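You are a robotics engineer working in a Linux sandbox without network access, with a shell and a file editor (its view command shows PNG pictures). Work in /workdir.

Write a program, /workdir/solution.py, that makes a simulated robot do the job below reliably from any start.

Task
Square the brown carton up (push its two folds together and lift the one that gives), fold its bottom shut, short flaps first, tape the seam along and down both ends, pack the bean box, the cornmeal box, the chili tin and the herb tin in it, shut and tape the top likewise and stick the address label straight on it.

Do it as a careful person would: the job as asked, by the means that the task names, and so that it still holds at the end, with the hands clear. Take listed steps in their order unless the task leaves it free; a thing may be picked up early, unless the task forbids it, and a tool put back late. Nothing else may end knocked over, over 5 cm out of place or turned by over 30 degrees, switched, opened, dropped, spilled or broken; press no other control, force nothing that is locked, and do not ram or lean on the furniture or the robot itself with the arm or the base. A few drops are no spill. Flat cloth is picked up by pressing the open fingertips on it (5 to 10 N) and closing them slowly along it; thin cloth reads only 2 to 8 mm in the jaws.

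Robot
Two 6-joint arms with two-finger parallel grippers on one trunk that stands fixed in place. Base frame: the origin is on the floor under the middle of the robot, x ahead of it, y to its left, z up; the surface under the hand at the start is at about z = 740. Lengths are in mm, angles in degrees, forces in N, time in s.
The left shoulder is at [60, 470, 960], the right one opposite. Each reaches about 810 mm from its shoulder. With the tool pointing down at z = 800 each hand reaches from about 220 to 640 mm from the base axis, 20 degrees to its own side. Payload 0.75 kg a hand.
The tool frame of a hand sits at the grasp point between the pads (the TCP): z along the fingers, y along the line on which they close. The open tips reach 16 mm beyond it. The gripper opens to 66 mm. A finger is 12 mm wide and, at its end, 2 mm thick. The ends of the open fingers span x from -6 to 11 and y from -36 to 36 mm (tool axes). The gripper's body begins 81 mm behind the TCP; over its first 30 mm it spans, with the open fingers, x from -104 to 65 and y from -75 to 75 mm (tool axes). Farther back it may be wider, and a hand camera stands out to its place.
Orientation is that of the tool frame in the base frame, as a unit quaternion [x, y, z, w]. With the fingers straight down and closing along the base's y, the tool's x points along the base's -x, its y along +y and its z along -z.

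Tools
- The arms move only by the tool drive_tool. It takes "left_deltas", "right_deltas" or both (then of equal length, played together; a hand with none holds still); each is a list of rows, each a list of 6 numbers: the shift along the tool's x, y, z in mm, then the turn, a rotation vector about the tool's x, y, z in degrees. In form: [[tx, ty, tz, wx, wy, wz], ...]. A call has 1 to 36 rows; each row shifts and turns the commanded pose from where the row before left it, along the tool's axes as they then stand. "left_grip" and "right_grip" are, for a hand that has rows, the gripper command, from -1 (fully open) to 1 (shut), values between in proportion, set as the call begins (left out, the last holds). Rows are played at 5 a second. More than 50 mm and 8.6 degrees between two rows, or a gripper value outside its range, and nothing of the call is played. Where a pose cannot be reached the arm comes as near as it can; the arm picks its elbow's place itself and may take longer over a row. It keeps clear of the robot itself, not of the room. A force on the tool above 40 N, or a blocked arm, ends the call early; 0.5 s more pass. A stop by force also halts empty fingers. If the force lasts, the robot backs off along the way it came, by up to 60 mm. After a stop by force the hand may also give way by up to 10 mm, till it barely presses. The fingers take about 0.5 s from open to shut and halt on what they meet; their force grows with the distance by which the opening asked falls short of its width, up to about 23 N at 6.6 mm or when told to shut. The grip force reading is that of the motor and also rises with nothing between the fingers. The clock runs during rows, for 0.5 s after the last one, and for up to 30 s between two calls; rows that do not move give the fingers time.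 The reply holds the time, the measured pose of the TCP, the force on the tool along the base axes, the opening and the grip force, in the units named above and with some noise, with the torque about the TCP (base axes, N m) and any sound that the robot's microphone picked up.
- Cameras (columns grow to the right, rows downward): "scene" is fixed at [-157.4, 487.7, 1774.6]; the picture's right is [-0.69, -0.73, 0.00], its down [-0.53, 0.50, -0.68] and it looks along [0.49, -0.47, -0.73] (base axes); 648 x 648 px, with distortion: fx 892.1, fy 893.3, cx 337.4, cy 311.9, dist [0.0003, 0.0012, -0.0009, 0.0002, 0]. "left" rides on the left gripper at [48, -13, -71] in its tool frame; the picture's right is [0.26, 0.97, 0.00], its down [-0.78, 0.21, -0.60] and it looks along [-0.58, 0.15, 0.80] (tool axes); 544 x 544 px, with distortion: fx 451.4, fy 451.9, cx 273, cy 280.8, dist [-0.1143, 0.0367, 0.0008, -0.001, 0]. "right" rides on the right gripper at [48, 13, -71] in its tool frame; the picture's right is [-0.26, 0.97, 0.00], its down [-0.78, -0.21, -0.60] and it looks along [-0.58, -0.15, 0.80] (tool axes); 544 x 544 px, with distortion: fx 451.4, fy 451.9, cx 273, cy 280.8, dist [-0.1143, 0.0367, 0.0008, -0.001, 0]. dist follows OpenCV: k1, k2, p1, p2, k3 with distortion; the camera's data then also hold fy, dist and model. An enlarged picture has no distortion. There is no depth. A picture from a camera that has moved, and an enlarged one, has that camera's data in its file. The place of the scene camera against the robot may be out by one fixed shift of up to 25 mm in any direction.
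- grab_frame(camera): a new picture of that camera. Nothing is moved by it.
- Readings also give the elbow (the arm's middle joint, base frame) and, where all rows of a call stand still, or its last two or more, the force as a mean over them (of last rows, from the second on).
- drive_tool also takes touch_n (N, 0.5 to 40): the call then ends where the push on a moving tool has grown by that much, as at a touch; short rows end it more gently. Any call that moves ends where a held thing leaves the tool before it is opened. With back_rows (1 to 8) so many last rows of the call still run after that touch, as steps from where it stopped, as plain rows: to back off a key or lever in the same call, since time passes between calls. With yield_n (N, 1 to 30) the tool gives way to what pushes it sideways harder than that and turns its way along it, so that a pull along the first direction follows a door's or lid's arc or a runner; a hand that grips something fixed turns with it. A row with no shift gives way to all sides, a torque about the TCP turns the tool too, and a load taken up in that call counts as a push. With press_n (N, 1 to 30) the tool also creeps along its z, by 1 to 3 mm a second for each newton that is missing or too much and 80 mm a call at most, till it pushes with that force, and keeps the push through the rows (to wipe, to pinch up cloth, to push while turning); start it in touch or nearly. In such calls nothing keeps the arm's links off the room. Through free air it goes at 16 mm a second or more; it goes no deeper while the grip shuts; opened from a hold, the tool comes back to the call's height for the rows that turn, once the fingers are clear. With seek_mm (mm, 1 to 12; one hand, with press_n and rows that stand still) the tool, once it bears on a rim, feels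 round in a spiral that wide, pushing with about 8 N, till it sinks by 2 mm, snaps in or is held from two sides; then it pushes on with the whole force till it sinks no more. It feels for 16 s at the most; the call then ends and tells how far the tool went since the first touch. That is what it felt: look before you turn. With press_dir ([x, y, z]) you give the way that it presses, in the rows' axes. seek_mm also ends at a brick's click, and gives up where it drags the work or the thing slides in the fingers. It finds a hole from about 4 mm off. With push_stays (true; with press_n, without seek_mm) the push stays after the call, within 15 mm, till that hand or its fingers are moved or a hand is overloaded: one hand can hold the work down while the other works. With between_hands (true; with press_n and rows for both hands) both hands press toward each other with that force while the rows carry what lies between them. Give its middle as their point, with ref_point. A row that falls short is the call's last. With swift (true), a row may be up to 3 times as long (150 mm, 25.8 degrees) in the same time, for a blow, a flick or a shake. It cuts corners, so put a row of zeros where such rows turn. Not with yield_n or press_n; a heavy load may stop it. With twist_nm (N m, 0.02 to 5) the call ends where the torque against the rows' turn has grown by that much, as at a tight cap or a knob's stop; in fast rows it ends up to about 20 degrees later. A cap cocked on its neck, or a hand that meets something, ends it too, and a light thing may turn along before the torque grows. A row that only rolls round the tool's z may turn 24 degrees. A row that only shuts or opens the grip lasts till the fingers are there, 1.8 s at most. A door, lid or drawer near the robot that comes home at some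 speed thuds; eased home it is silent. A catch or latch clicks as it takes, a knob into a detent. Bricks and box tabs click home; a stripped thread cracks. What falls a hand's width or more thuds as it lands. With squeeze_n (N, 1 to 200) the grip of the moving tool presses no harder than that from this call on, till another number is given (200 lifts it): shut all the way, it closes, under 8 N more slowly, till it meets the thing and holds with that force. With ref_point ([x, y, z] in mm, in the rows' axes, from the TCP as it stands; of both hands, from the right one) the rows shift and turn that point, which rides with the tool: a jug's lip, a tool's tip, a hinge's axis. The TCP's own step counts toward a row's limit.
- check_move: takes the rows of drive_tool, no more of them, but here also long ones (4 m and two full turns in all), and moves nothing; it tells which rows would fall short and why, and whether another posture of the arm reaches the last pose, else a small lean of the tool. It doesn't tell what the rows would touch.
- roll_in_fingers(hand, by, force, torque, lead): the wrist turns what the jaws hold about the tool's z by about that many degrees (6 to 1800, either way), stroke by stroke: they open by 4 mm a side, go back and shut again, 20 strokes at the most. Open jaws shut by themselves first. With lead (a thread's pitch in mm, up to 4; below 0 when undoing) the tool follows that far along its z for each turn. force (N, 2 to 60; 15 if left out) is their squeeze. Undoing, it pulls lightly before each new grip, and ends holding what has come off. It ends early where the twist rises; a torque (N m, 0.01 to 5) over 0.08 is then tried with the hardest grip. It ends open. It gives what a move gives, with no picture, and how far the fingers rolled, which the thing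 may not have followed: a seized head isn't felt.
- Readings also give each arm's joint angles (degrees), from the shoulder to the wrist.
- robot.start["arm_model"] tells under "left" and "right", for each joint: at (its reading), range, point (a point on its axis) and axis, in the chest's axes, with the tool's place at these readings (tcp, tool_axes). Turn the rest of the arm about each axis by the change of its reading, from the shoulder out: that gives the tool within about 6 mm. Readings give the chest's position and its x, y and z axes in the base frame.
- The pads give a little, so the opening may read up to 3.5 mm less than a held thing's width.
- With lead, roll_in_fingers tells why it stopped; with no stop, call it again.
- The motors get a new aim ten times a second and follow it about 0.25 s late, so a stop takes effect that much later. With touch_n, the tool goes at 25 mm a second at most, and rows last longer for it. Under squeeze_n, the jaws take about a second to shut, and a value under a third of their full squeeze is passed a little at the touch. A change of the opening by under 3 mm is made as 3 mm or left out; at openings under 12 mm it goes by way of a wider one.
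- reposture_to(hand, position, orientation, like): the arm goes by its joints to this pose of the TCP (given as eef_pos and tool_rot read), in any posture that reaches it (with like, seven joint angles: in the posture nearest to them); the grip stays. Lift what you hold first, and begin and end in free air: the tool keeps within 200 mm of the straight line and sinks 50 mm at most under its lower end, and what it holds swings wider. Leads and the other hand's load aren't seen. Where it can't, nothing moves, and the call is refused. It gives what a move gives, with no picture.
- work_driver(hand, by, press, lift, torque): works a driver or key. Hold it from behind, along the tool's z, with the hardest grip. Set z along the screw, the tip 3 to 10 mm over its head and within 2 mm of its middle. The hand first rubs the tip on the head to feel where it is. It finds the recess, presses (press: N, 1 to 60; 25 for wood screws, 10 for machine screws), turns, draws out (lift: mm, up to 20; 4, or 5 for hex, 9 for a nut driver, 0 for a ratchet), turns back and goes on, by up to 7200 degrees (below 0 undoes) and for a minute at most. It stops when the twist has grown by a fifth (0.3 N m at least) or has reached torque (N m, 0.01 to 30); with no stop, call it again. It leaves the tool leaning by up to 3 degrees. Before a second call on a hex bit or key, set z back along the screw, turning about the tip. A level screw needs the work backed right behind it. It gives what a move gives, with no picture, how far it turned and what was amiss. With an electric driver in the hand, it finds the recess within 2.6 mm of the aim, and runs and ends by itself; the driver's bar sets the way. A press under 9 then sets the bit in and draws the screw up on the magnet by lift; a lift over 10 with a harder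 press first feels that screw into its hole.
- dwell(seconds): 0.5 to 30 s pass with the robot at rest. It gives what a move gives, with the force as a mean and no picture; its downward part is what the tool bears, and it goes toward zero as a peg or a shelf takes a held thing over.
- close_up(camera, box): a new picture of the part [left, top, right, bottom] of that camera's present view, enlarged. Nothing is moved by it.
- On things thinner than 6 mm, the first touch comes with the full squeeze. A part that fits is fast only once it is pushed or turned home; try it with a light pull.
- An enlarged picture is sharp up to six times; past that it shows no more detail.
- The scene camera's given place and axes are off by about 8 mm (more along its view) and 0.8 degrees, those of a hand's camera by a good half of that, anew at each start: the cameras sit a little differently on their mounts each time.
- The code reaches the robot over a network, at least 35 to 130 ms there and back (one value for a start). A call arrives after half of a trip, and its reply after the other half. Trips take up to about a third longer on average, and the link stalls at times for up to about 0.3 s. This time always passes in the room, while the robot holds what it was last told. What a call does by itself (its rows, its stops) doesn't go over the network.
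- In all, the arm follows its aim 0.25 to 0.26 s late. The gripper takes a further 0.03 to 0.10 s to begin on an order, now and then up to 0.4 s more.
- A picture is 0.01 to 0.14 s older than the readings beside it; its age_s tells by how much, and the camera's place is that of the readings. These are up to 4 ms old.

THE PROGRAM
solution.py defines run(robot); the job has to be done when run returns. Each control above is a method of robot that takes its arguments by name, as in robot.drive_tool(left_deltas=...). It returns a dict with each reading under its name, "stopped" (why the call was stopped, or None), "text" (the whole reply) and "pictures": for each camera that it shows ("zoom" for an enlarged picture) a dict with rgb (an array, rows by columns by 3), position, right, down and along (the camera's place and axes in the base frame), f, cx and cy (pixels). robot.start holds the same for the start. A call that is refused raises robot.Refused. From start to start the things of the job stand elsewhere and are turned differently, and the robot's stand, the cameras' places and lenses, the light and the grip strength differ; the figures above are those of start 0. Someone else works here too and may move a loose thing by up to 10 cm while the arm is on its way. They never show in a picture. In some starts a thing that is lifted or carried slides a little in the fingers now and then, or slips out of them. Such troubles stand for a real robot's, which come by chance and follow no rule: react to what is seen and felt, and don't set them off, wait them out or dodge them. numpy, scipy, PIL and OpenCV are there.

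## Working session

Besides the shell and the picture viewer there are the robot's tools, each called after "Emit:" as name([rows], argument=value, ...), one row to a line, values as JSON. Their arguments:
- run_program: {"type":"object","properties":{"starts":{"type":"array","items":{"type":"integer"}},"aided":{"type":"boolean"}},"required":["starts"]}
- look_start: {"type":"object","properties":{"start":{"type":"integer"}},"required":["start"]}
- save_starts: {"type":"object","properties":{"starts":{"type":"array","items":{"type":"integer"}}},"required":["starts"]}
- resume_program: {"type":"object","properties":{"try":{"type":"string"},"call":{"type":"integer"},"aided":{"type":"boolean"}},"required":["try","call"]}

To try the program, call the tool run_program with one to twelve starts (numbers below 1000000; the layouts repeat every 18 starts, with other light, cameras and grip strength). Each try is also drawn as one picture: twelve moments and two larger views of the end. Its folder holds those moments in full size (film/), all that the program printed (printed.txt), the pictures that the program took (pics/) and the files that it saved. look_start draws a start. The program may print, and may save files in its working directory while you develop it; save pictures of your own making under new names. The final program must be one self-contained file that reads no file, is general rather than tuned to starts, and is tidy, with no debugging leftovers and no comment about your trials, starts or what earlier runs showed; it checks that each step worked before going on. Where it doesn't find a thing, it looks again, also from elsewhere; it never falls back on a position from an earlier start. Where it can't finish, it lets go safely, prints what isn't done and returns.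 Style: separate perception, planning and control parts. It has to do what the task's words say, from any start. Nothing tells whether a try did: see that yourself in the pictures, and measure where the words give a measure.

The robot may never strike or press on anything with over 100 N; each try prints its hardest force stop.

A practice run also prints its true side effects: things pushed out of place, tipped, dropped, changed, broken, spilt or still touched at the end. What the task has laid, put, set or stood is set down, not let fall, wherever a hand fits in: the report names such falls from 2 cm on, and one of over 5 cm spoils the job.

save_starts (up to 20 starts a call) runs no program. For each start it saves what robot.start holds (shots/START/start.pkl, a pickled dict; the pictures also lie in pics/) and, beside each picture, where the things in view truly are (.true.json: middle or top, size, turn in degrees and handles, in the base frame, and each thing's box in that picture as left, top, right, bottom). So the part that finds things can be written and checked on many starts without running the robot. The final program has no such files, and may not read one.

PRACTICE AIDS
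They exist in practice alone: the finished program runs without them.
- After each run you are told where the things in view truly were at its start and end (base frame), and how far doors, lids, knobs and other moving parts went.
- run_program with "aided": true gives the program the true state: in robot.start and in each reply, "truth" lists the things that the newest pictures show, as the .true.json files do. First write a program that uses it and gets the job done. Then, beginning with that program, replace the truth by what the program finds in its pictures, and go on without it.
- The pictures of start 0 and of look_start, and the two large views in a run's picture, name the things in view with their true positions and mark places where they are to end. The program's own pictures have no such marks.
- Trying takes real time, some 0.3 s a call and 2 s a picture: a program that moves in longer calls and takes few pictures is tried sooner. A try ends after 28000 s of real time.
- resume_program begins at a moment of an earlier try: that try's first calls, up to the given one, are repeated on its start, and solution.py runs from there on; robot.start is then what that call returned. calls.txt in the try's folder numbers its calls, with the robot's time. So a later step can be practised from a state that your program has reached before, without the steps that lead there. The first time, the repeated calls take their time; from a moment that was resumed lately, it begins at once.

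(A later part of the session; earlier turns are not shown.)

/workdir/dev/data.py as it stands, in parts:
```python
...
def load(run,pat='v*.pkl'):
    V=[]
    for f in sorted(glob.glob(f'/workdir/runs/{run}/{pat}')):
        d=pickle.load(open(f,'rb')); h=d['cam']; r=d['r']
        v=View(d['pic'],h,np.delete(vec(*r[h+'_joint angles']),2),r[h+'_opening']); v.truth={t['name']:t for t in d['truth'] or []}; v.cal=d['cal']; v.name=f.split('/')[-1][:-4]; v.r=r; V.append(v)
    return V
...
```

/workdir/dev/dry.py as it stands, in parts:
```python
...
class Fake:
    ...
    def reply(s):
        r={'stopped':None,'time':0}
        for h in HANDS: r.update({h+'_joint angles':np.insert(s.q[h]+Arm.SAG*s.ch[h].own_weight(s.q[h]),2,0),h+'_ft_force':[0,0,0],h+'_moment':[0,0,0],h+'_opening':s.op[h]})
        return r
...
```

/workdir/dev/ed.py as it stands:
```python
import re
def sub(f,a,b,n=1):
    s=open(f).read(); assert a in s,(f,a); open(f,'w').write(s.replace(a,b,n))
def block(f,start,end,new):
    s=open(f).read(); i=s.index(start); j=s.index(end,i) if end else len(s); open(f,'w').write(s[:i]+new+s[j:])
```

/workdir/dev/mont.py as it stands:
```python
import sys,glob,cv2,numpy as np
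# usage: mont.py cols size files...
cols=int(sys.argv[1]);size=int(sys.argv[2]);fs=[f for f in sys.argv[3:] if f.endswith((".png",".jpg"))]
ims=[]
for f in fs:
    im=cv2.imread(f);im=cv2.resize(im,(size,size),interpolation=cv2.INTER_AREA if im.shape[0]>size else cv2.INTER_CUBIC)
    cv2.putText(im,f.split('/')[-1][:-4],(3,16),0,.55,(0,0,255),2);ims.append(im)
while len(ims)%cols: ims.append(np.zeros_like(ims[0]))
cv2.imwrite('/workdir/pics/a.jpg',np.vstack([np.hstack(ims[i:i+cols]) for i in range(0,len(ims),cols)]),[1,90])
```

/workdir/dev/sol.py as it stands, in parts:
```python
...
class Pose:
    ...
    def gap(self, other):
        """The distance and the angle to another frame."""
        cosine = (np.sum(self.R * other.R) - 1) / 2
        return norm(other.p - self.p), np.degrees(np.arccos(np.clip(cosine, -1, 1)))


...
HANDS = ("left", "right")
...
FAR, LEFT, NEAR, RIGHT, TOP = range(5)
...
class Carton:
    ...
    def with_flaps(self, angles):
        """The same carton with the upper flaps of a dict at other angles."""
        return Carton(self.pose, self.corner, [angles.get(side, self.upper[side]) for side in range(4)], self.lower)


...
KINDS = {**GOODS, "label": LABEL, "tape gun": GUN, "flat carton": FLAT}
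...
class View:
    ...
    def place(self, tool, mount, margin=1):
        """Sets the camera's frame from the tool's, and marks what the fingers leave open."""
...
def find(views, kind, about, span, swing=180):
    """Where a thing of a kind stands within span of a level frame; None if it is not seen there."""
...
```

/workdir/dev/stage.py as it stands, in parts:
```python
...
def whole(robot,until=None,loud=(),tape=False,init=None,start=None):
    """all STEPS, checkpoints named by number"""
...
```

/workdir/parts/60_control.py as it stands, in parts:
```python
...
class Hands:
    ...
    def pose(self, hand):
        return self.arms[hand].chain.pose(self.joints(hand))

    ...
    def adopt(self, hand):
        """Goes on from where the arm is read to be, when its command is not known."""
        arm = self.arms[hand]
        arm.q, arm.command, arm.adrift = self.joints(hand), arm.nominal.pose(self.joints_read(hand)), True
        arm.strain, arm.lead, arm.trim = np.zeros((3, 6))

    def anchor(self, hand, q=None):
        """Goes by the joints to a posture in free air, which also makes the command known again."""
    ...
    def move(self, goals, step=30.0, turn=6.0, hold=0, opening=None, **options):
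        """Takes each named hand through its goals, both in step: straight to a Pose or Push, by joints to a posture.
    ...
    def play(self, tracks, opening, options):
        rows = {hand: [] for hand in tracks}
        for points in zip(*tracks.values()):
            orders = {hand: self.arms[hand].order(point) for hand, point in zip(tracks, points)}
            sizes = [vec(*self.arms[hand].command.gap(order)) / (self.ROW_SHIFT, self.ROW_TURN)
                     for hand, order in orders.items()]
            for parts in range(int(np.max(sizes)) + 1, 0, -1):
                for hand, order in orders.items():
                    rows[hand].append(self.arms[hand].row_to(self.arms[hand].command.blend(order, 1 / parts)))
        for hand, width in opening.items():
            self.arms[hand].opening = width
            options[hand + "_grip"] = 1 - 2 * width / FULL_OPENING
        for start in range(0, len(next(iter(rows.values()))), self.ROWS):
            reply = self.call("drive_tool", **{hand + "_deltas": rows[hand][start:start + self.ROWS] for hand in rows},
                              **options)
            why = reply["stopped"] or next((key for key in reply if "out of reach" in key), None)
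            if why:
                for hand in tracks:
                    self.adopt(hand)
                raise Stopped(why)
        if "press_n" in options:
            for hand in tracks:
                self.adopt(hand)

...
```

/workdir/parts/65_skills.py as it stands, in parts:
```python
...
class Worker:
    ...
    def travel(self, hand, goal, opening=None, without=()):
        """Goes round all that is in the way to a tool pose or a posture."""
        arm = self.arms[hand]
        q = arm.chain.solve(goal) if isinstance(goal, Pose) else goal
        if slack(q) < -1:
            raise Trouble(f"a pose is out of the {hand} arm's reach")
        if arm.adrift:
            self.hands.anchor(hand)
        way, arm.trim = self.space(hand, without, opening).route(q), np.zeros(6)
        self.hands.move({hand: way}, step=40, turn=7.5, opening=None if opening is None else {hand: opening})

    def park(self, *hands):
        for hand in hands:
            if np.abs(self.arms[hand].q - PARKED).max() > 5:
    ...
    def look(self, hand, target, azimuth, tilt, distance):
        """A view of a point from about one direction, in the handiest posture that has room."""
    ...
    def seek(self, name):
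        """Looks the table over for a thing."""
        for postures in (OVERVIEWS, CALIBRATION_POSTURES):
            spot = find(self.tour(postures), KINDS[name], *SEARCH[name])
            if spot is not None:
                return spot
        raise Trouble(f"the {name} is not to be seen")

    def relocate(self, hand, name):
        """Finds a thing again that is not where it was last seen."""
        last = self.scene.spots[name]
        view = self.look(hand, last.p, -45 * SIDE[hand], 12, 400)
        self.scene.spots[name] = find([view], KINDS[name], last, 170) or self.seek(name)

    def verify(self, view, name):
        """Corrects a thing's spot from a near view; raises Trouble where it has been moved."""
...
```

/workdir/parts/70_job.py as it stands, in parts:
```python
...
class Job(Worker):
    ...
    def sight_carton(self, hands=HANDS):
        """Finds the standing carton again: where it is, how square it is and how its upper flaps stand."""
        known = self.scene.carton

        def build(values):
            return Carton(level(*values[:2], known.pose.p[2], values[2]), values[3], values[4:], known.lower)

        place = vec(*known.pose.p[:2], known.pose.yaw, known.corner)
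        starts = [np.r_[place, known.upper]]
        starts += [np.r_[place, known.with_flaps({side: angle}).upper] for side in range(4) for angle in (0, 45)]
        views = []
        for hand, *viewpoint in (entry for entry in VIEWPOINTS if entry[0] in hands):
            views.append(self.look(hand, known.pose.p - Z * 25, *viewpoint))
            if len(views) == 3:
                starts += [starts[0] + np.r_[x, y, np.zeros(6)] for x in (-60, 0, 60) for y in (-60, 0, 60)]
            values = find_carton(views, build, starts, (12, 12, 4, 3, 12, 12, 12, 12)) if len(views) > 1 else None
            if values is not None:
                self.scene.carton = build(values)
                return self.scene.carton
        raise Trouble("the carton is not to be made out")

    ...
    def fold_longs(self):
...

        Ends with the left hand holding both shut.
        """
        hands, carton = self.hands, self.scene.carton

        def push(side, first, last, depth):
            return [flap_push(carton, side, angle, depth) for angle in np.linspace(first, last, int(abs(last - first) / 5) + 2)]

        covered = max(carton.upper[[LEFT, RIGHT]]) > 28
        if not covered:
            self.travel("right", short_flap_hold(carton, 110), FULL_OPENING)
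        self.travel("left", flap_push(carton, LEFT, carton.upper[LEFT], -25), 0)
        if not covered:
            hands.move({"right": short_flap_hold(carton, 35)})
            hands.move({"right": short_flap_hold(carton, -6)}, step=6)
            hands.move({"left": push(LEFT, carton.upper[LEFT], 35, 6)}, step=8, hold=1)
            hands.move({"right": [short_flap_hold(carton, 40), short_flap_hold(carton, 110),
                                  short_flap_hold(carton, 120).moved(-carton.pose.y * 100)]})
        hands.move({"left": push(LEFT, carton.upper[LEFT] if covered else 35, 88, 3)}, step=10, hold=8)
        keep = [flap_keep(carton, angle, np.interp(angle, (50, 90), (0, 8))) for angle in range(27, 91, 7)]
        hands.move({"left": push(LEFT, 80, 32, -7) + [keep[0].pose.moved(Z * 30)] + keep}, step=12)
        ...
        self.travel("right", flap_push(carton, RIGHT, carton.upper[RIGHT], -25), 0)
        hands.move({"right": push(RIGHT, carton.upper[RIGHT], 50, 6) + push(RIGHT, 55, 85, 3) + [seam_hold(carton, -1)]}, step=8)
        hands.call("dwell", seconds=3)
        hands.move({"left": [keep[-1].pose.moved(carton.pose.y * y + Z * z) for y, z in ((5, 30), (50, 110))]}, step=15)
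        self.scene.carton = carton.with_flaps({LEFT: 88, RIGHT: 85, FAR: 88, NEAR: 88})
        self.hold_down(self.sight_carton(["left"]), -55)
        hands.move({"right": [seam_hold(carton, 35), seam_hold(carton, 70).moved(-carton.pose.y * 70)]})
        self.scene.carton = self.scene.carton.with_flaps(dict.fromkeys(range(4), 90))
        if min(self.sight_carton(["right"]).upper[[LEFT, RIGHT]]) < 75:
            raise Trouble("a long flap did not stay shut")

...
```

```bash
cd /workdir && ./py - <<'E'
from ed import *
sub('parts/60_control.py','''            if why:
                for hand in tracks:
                    self.adopt(hand)''','''            if why:
                for hand in HANDS if reply["stopped"] else tracks:
                    self.adopt(hand)''')
sub('parts/65_skills.py','''        self.hands.move({hand: way}, step=40, turn=7.5, opening=None if opening is None else {hand: opening})
''','''        self.hands.move({hand: way}, step=40, turn=7.5, opening=None if opening is None else {hand: opening})
        if self.hands.pose(hand).gap(arm.aim)[0] > 25:
            self.hands.anchor(hand)
''')
sub('parts/70_job.py','''        covered = max(carton.upper[[LEFT, RIGHT]]) > 28
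        if not covered:
''','''        covered = max(carton.upper[[LEFT, RIGHT]]) > 28
        if covered:
            carton = self.scene.carton = carton.with_flaps({side: min(carton.upper[side], 40) for side in (LEFT, RIGHT)})
        else:
''')
sub('parts/70_job.py','''upper[[LEFT, RIGHT]]) < 75:''','''upper[[LEFT, RIGHT]]) < 70:''',2)
sub('parts/70_job.py','''for side in range(4) for angle in (0, 45)]
''','''for side in range(4) for angle in (0, 45)]
        starts += [np.r_[place, known.with_flaps({LEFT: 53, RIGHT: 53}).upper]]
''')
E
sed -n 1,82p parts/45_finding.py; cat dev/t_find.py dev/data.py | head -60
```

```text
# ======================================================================================================================
# Perception: finding the things
# ======================================================================================================================

def plan_picture(views, tint, grid):
    """The mean of a tint over the views that see each point of a level grid; near and steep views count most."""
    total, weights = np.zeros(grid.shape[:2]), np.full(grid.shape[:2], 1e-12)
    for view in views:
        pixels, reach = view.project(grid), view.pose.p - grid
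        weight = (view.sample(view.open, pixels) > 0.99) * (reach[..., 2] / np.sum(reach ** 2, -1)) ** 2
        total += weight * view.sample(view.tint(tint), pixels)
        weights += weight
    return (total / weights).astype(np.float32)


def slide(views, marks, about, span, turns, cell):
    """Slides a pattern of marks over the plan near a level frame; gives the frame where it fits best and its score."""
    size = int(max(norm(points[:, :2]).max() for _, _, points in marks) / cell) + 1
    ticks = cell * np.arange(-size - int(span / cell), size + int(span / cell) + 1)
    grid = about.p + np.stack(np.meshgrid(ticks, ticks, [0], indexing="ij"), -1)[:, :, 0]
    layers = {(tint, points[0, 2]) for tint, _, points in marks}
    plans = {(tint, z): cv2.GaussianBlur(plan_picture(views, tint, grid + Z * z), (0, 0), 0.7) for tint, z in layers}
    best = -np.inf, about
    for turn in turns:
        kernels = {layer: np.zeros((2 * size + 1,) * 2, np.float32) for layer in layers}
        for tint, weight, points in marks:
            cells = np.round(points @ rot(Z, about.yaw + turn).T / cell).astype(int) + size
            np.add.at(kernels[tint, points[0, 2]], (cells[:, 0], cells[:, 1]), weight / len(points))
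        scores = sum(cv2.filter2D(plans[layer], -1, kernels[layer]) for layer in layers)[size:-size, size:-size]
        i, j = np.unravel_index(scores.argmax(), scores.shape)
        if scores[i, j] > best[0]:
            best = float(scores[i, j]), level(*grid[size + i, size + j], about.yaw + turn)
    return best[::-1]


def find(views, kind, about, span, swing=180):
    """Where a thing of a kind stands within span of a level frame; None if it is not seen there."""
    reach = max(norm(points[:, :2]).max() for _, _, points in kind.marks)
    swing, step = min(swing, kind.period / 2), np.degrees(kind.cell / reach)
    spot, _ = slide(views, kind.marks, about, span, np.arange(-swing, swing + step, 1.5 * step), kind.cell)
    turns = np.linspace(-1, 1, 13) * step if kind.period else [0]
    spot, score = slide(views, kind.marks, spot, 1.5 * kind.cell, turns, max(0.7, kind.cell / 5))
    return spot if score > kind.least else None


def bare_places(views, flat):
    """Points of the table, 10 mm apart, that were seen and have no wooden tray near them; flat is the carton's spot."""
    grid = np.stack(np.meshgrid(np.arange(240, 700, 10), np.arange(-200, 520, 10), [TABLE + 10], indexing="ij"), -1)[:, :, 0]
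    seen = np.any([view.sees(grid) for view in views], 0)
    brown = plan_picture(views, "brown", grid) * (blocks_of(FLAT, flat)[0].distance(grid) > 10)
    wooden = ndimage.binary_opening(ndimage.uniform_filter(brown, 3) > 0.3, np.ones((7, 7)))
    return grid[seen & ~ndimage.binary_dilation(wooden, iterations=2)][:, :2]


def outline(view, solids):
    """Points on the outer outline of convex solids, as mixes of their corners, with their pixels and outward normals."""
    mask, pixels, first, rows = np.zeros((view.size,) * 2, np.float32), view.project(np.vstack(solids)), 0, []
    for corners in solids:
        view.fill(mask, corners)
        ring = first + cv2.convexHull(pixels[first:first + len(corners)].astype(np.float32), returnPoints=False)[:, 0]
        for a, b in zip(ring, np.roll(ring, -1)):
            count = int(min(norm(pixels[b] - pixels[a]), 900) / 9 + 0.5)
            rows += [(a, b, (k + 0.5) / count) for k in range(count)]
        first += len(corners)
    a, b, share = np.reshape(rows, (-1, 3)).T
    a, b, corner = a.astype(int), b.astype(int), np.eye(first)
    mix = corner[a] * (1 - share[:, None]) + corner[b] * share[:, None]
    places, normals = view.project(mix @ np.vstack(solids)), unit((pixels[b] - pixels[a])[:, ::-1] * (1, -1))
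    keep = np.ones(len(places), bool)
    for out in (-5, 2, 6):
        probe = places + out * normals
        keep &= (view.sample(view.open, probe) > 0.99) & ((view.sample(mask, probe) < 0.5) | (out < 0))
    return mix[keep], places[keep], normals[keep]


def edge_offsets(view, tint, places, normals, reach):
    """How far along each normal the tint ends; nan where it shows no edge within reach."""
    steps = np.arange(-reach - 4, reach + 5)
    pixels = places[:, None] + steps[:, None] * normals[:, None]
    profile = view.sample(view.tint(tint), pixels)
    drop = -ndimage.gaussian_filter1d(profile, 1.3, order=1) * (view.sample(view.open, pixels + 4 * normals[:, None]) > 0.99)
    peak = 4 + np.argmax((drop * np.exp(-0.5 * (steps / reach) ** 2))[:, 4:-4], 1)
from data import *
import sys,time
for s in sys.argv[1:]:
    V,T,pts,dz=survey(s); print('start',s)
    def rep(n,S,F,per,t): 
        print(f'  {n:13s}',*(('NONE',) if S is None else ((F.inv()@S.p)[:2].round(1),round(wrap(S.yaw-F.yaw,per),1) if per else '')),round(find.score,2),round(time.time()-t,1),'s')
    for n,k in GOODS.items():
        t=time.time(); S=find(V,k,level(450,50,TABLE),270); rep(n,S,level(*T[n]['centre'],T[n]['yaw']),k.period,t)
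    t=time.time(); n='address label'; S=find(V,LABEL,level(500,120,TABLE),220); rep(n,S,level(*T[n]['centre'],T[n]['yaw']+90),360,t)
    t=time.time(); n='red tape gun'; S=find(V,GUN,level(540,-580,TABLE),220,60); rep(n,S,level(*T[n]['centre'],T[n]['yaw'])@Pose((141.5,-50.5,0)),360,t)
    t=time.time(); n='brown carton'; F=level(*T[n]['centre'],T[n]['yaw']+90); S=find(V,FLAT,level(400,-160,TABLE),250); rep(n,S,F,360,t)
    t=time.time(); x,e,a=fit_outline(V,'brown',lambda x:[b.corners() for b in Carton.lying(level(*x[:4]),2).blocks()],[*S.p,S.yaw],[10,10,2,3],(9,6,4,3)); print('   fit',F.inv()@x[:3],wrap(x[3]-F.yaw).round(2),e,round(a,2),round(time.time()-t,1))
    B=find_leaflet(pts); print('   leaflet',B.corners()[:4].round().tolist(),T.get('leaflet',{}).get('centre'),T.get('leaflet',{}).get('yaw'))
"""load saved views of a run"""
from sol import *
import pickle,glob
np.set_printoptions(precision=2,suppress=True,linewidth=200)
def load(run,pat='v*.pkl'):
    V=[]
    for f in sorted(glob.glob(f'/workdir/runs/{run}/{pat}')):
        d=pickle.load(open(f,'rb')); h=d['cam']; r=d['r']
        v=View(d['pic'],h,np.delete(vec(*r[h+'_joint angles']),2),r[h+'_opening']); v.truth={t['name']:t for t in d['truth'] or []}; v.cal=d['cal']; v.name=f.split('/')[-1][:-4]; v.r=r; V.append(v)
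    return V
def truth(V):
    T={}
    for v in V: T.update(v.truth)
    return T
def survey(s):
    """calibrated survey views of run 072"""
    V=load(f'072_start{s}'); cal,pts,cnt=pickle.load(open(f'/tmp/cal{s}.pkl','rb'))
    dz=np.median(pts[abs(pts[:,2]-781)<9,2])-780; pts=pts-Z*dz
    for h in HANDS:
        cast=np.median([np.median(v.chroma()[v.open>0],0) for v in V if v.hand==h],0)
        for v in V:
            if v.hand==h: v.cast=cast; v.place(Chain(h).pose(v.joints+cal[h][0]).moved(-Z*dz),cal[h][1])
    return V,truth(V),pts,dz
```

```bash
cd /workdir && ./build && cat >> dev/data.py <<'E'
def placed(run,first=0,last=999):
    """views of a run, placed with the calibration of its first checkpoint"""
    import ck
    J,_=ck.load(sorted(glob.glob(f'/workdir/runs/{run}/ck_*.pkl'))[0]); V=[]
    for k in range(first,last+1):
        for v in load(run,f'v{k:03d}*.pkl'):
            a=J.hands.arms[v.hand]; v.cast=J.casts[v.hand]; v.place(a.chain.pose(v.joints+a.offsets),a.mount); V.append(v)
    return V,J
def scored(V,kind,*a):
    import sol
    got=[]; _s=sol.slide
    def s(*x): o=_s(*x); got.append(o[1]); return o
    sol.slide=s
    try: S=sol.find(V,kind._replace(least=-9),*a)
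    finally: sol.slide=_s
    return S,got[-1]
E
cat > /tmp/t.py <<'E'
from data import *
for s in range(18):
    fs=sorted(glob.glob(f"/workdir/runs/*_start{s}/ck_*01make_room.pkl"))
    if not fs: continue
    V,J=placed(fs[-1].split('/')[-2],0,29)
    print(s,*[f'{n[:5]} {scored(V,k,J.scene.spots[n],20,10)[1]:.2f}' for n,k in KINDS.items()],J.scene.spots['tape gun'].p[:2].round(),round(J.scene.spots['tape gun'].yaw))
E
./py /tmp/t.py; cd runs/101_start4; /workdir/py /workdir/dev/mont.py 3 400 v16[5-8]*.jpg v169_s.jpg 2>/dev/null
```

```text
0 bean  1.21 cornm 1.12 chili 1.24 herb  0.98 label 0.43 tape  1.80 flat  0.86 [ 583. -582.] 5
1 bean  1.22 cornm 0.91 chili 1.19 herb  0.85 label 0.40 tape  1.13 flat  0.78 [ 663. -580.] 9
2 bean  1.13 cornm 1.03 chili 1.17 herb  1.04 label 0.42 tape  1.59 flat  0.79 [ 536. -575.] 6
3 bean  1.27 cornm 1.08 chili 1.23 herb  0.98 label 0.45 tape  1.59 flat  0.78 [ 597. -478.] 10
4 bean  1.11 cornm 1.03 chili 0.97 herb  0.88 label 0.37 tape  1.73 flat  0.70 [ 595. -533.] 24
5 bean  1.00 cornm 0.99 chili 1.14 herb  0.90 label 0.39 tape  1.42 flat  0.69 [ 584. -682.] 5
6 bean  1.18 cornm 1.10 chili 1.14 herb  0.90 label 0.39 tape  1.48 flat  0.84 [ 534. -582.] 2
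7 bean  1.18 cornm 1.03 chili 1.16 herb  0.91 label 0.42 tape  1.51 flat  0.73 [ 588. -558.] 16
8 bean  1.18 cornm 1.05 chili 1.13 herb  1.07 label 0.44 tape  1.60 flat  0.67 [ 634. -554.] -10
9 bean  0.96 cornm 1.00 chili 1.14 herb  0.85 label 0.38 tape  1.59 flat  0.71 [ 550. -634.] -3
10 bean  1.27 cornm 1.14 chili 1.26 herb  1.07 label 0.42 tape  1.56 flat  0.87 [ 537. -582.] 5
11 bean  1.19 cornm 1.04 chili 1.04 herb  0.91 label 0.40 tape  1.46 flat  0.82 [ 542. -533.] 5
12 bean  1.19 cornm 1.12 chili 0.90 herb  1.04 label 0.42 tape  1.60 flat  0.83 [ 575. -577.] -1
13 bean  1.27 cornm 1.15 chili 1.20 herb  1.00 label 0.43 tape  1.52 flat  0.82 [ 533. -482.] 5
```

View /workdir/pics/a.jpg

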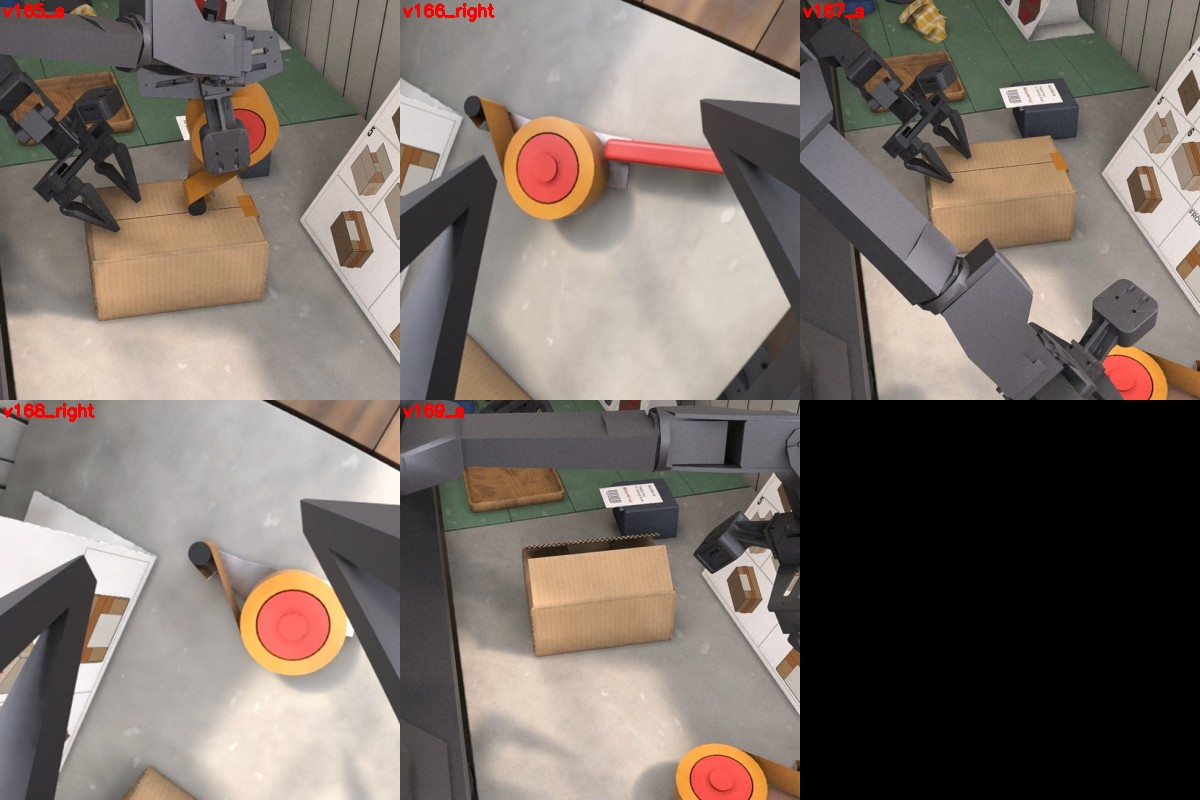

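```bash
cd /workdir && ./py - <<'E'
from ed import *
block('parts/65_skills.py','    def relocate(self, hand, name):','    def verify(','''    def relocate(self, hand, name):
        """Finds a thing again that is not where it was last seen; a second view shows what the fingers hid in the first."""
        kind, spot, views = KINDS[name], self.scene.spots[name], []
        middle = np.mean([points.mean(0) for _, _, points in kind.marks], 0)
        for azimuth in (-45, -110):
            views.append(self.look(hand, (spot or self.scene.spots[name]) @ middle, azimuth * SIDE[hand], 12, 400))
            spot = find(views, kind, self.scene.spots[name], 200)
        self.scene.spots[name] = spot or self.seek(name)

''')
E
./build; cat > dev/exp.py <<'E'
from tp import *
def run(robot):
    whole(robot,tape=False)
E
./py -c "import sol"
```

```text
(no output)
```

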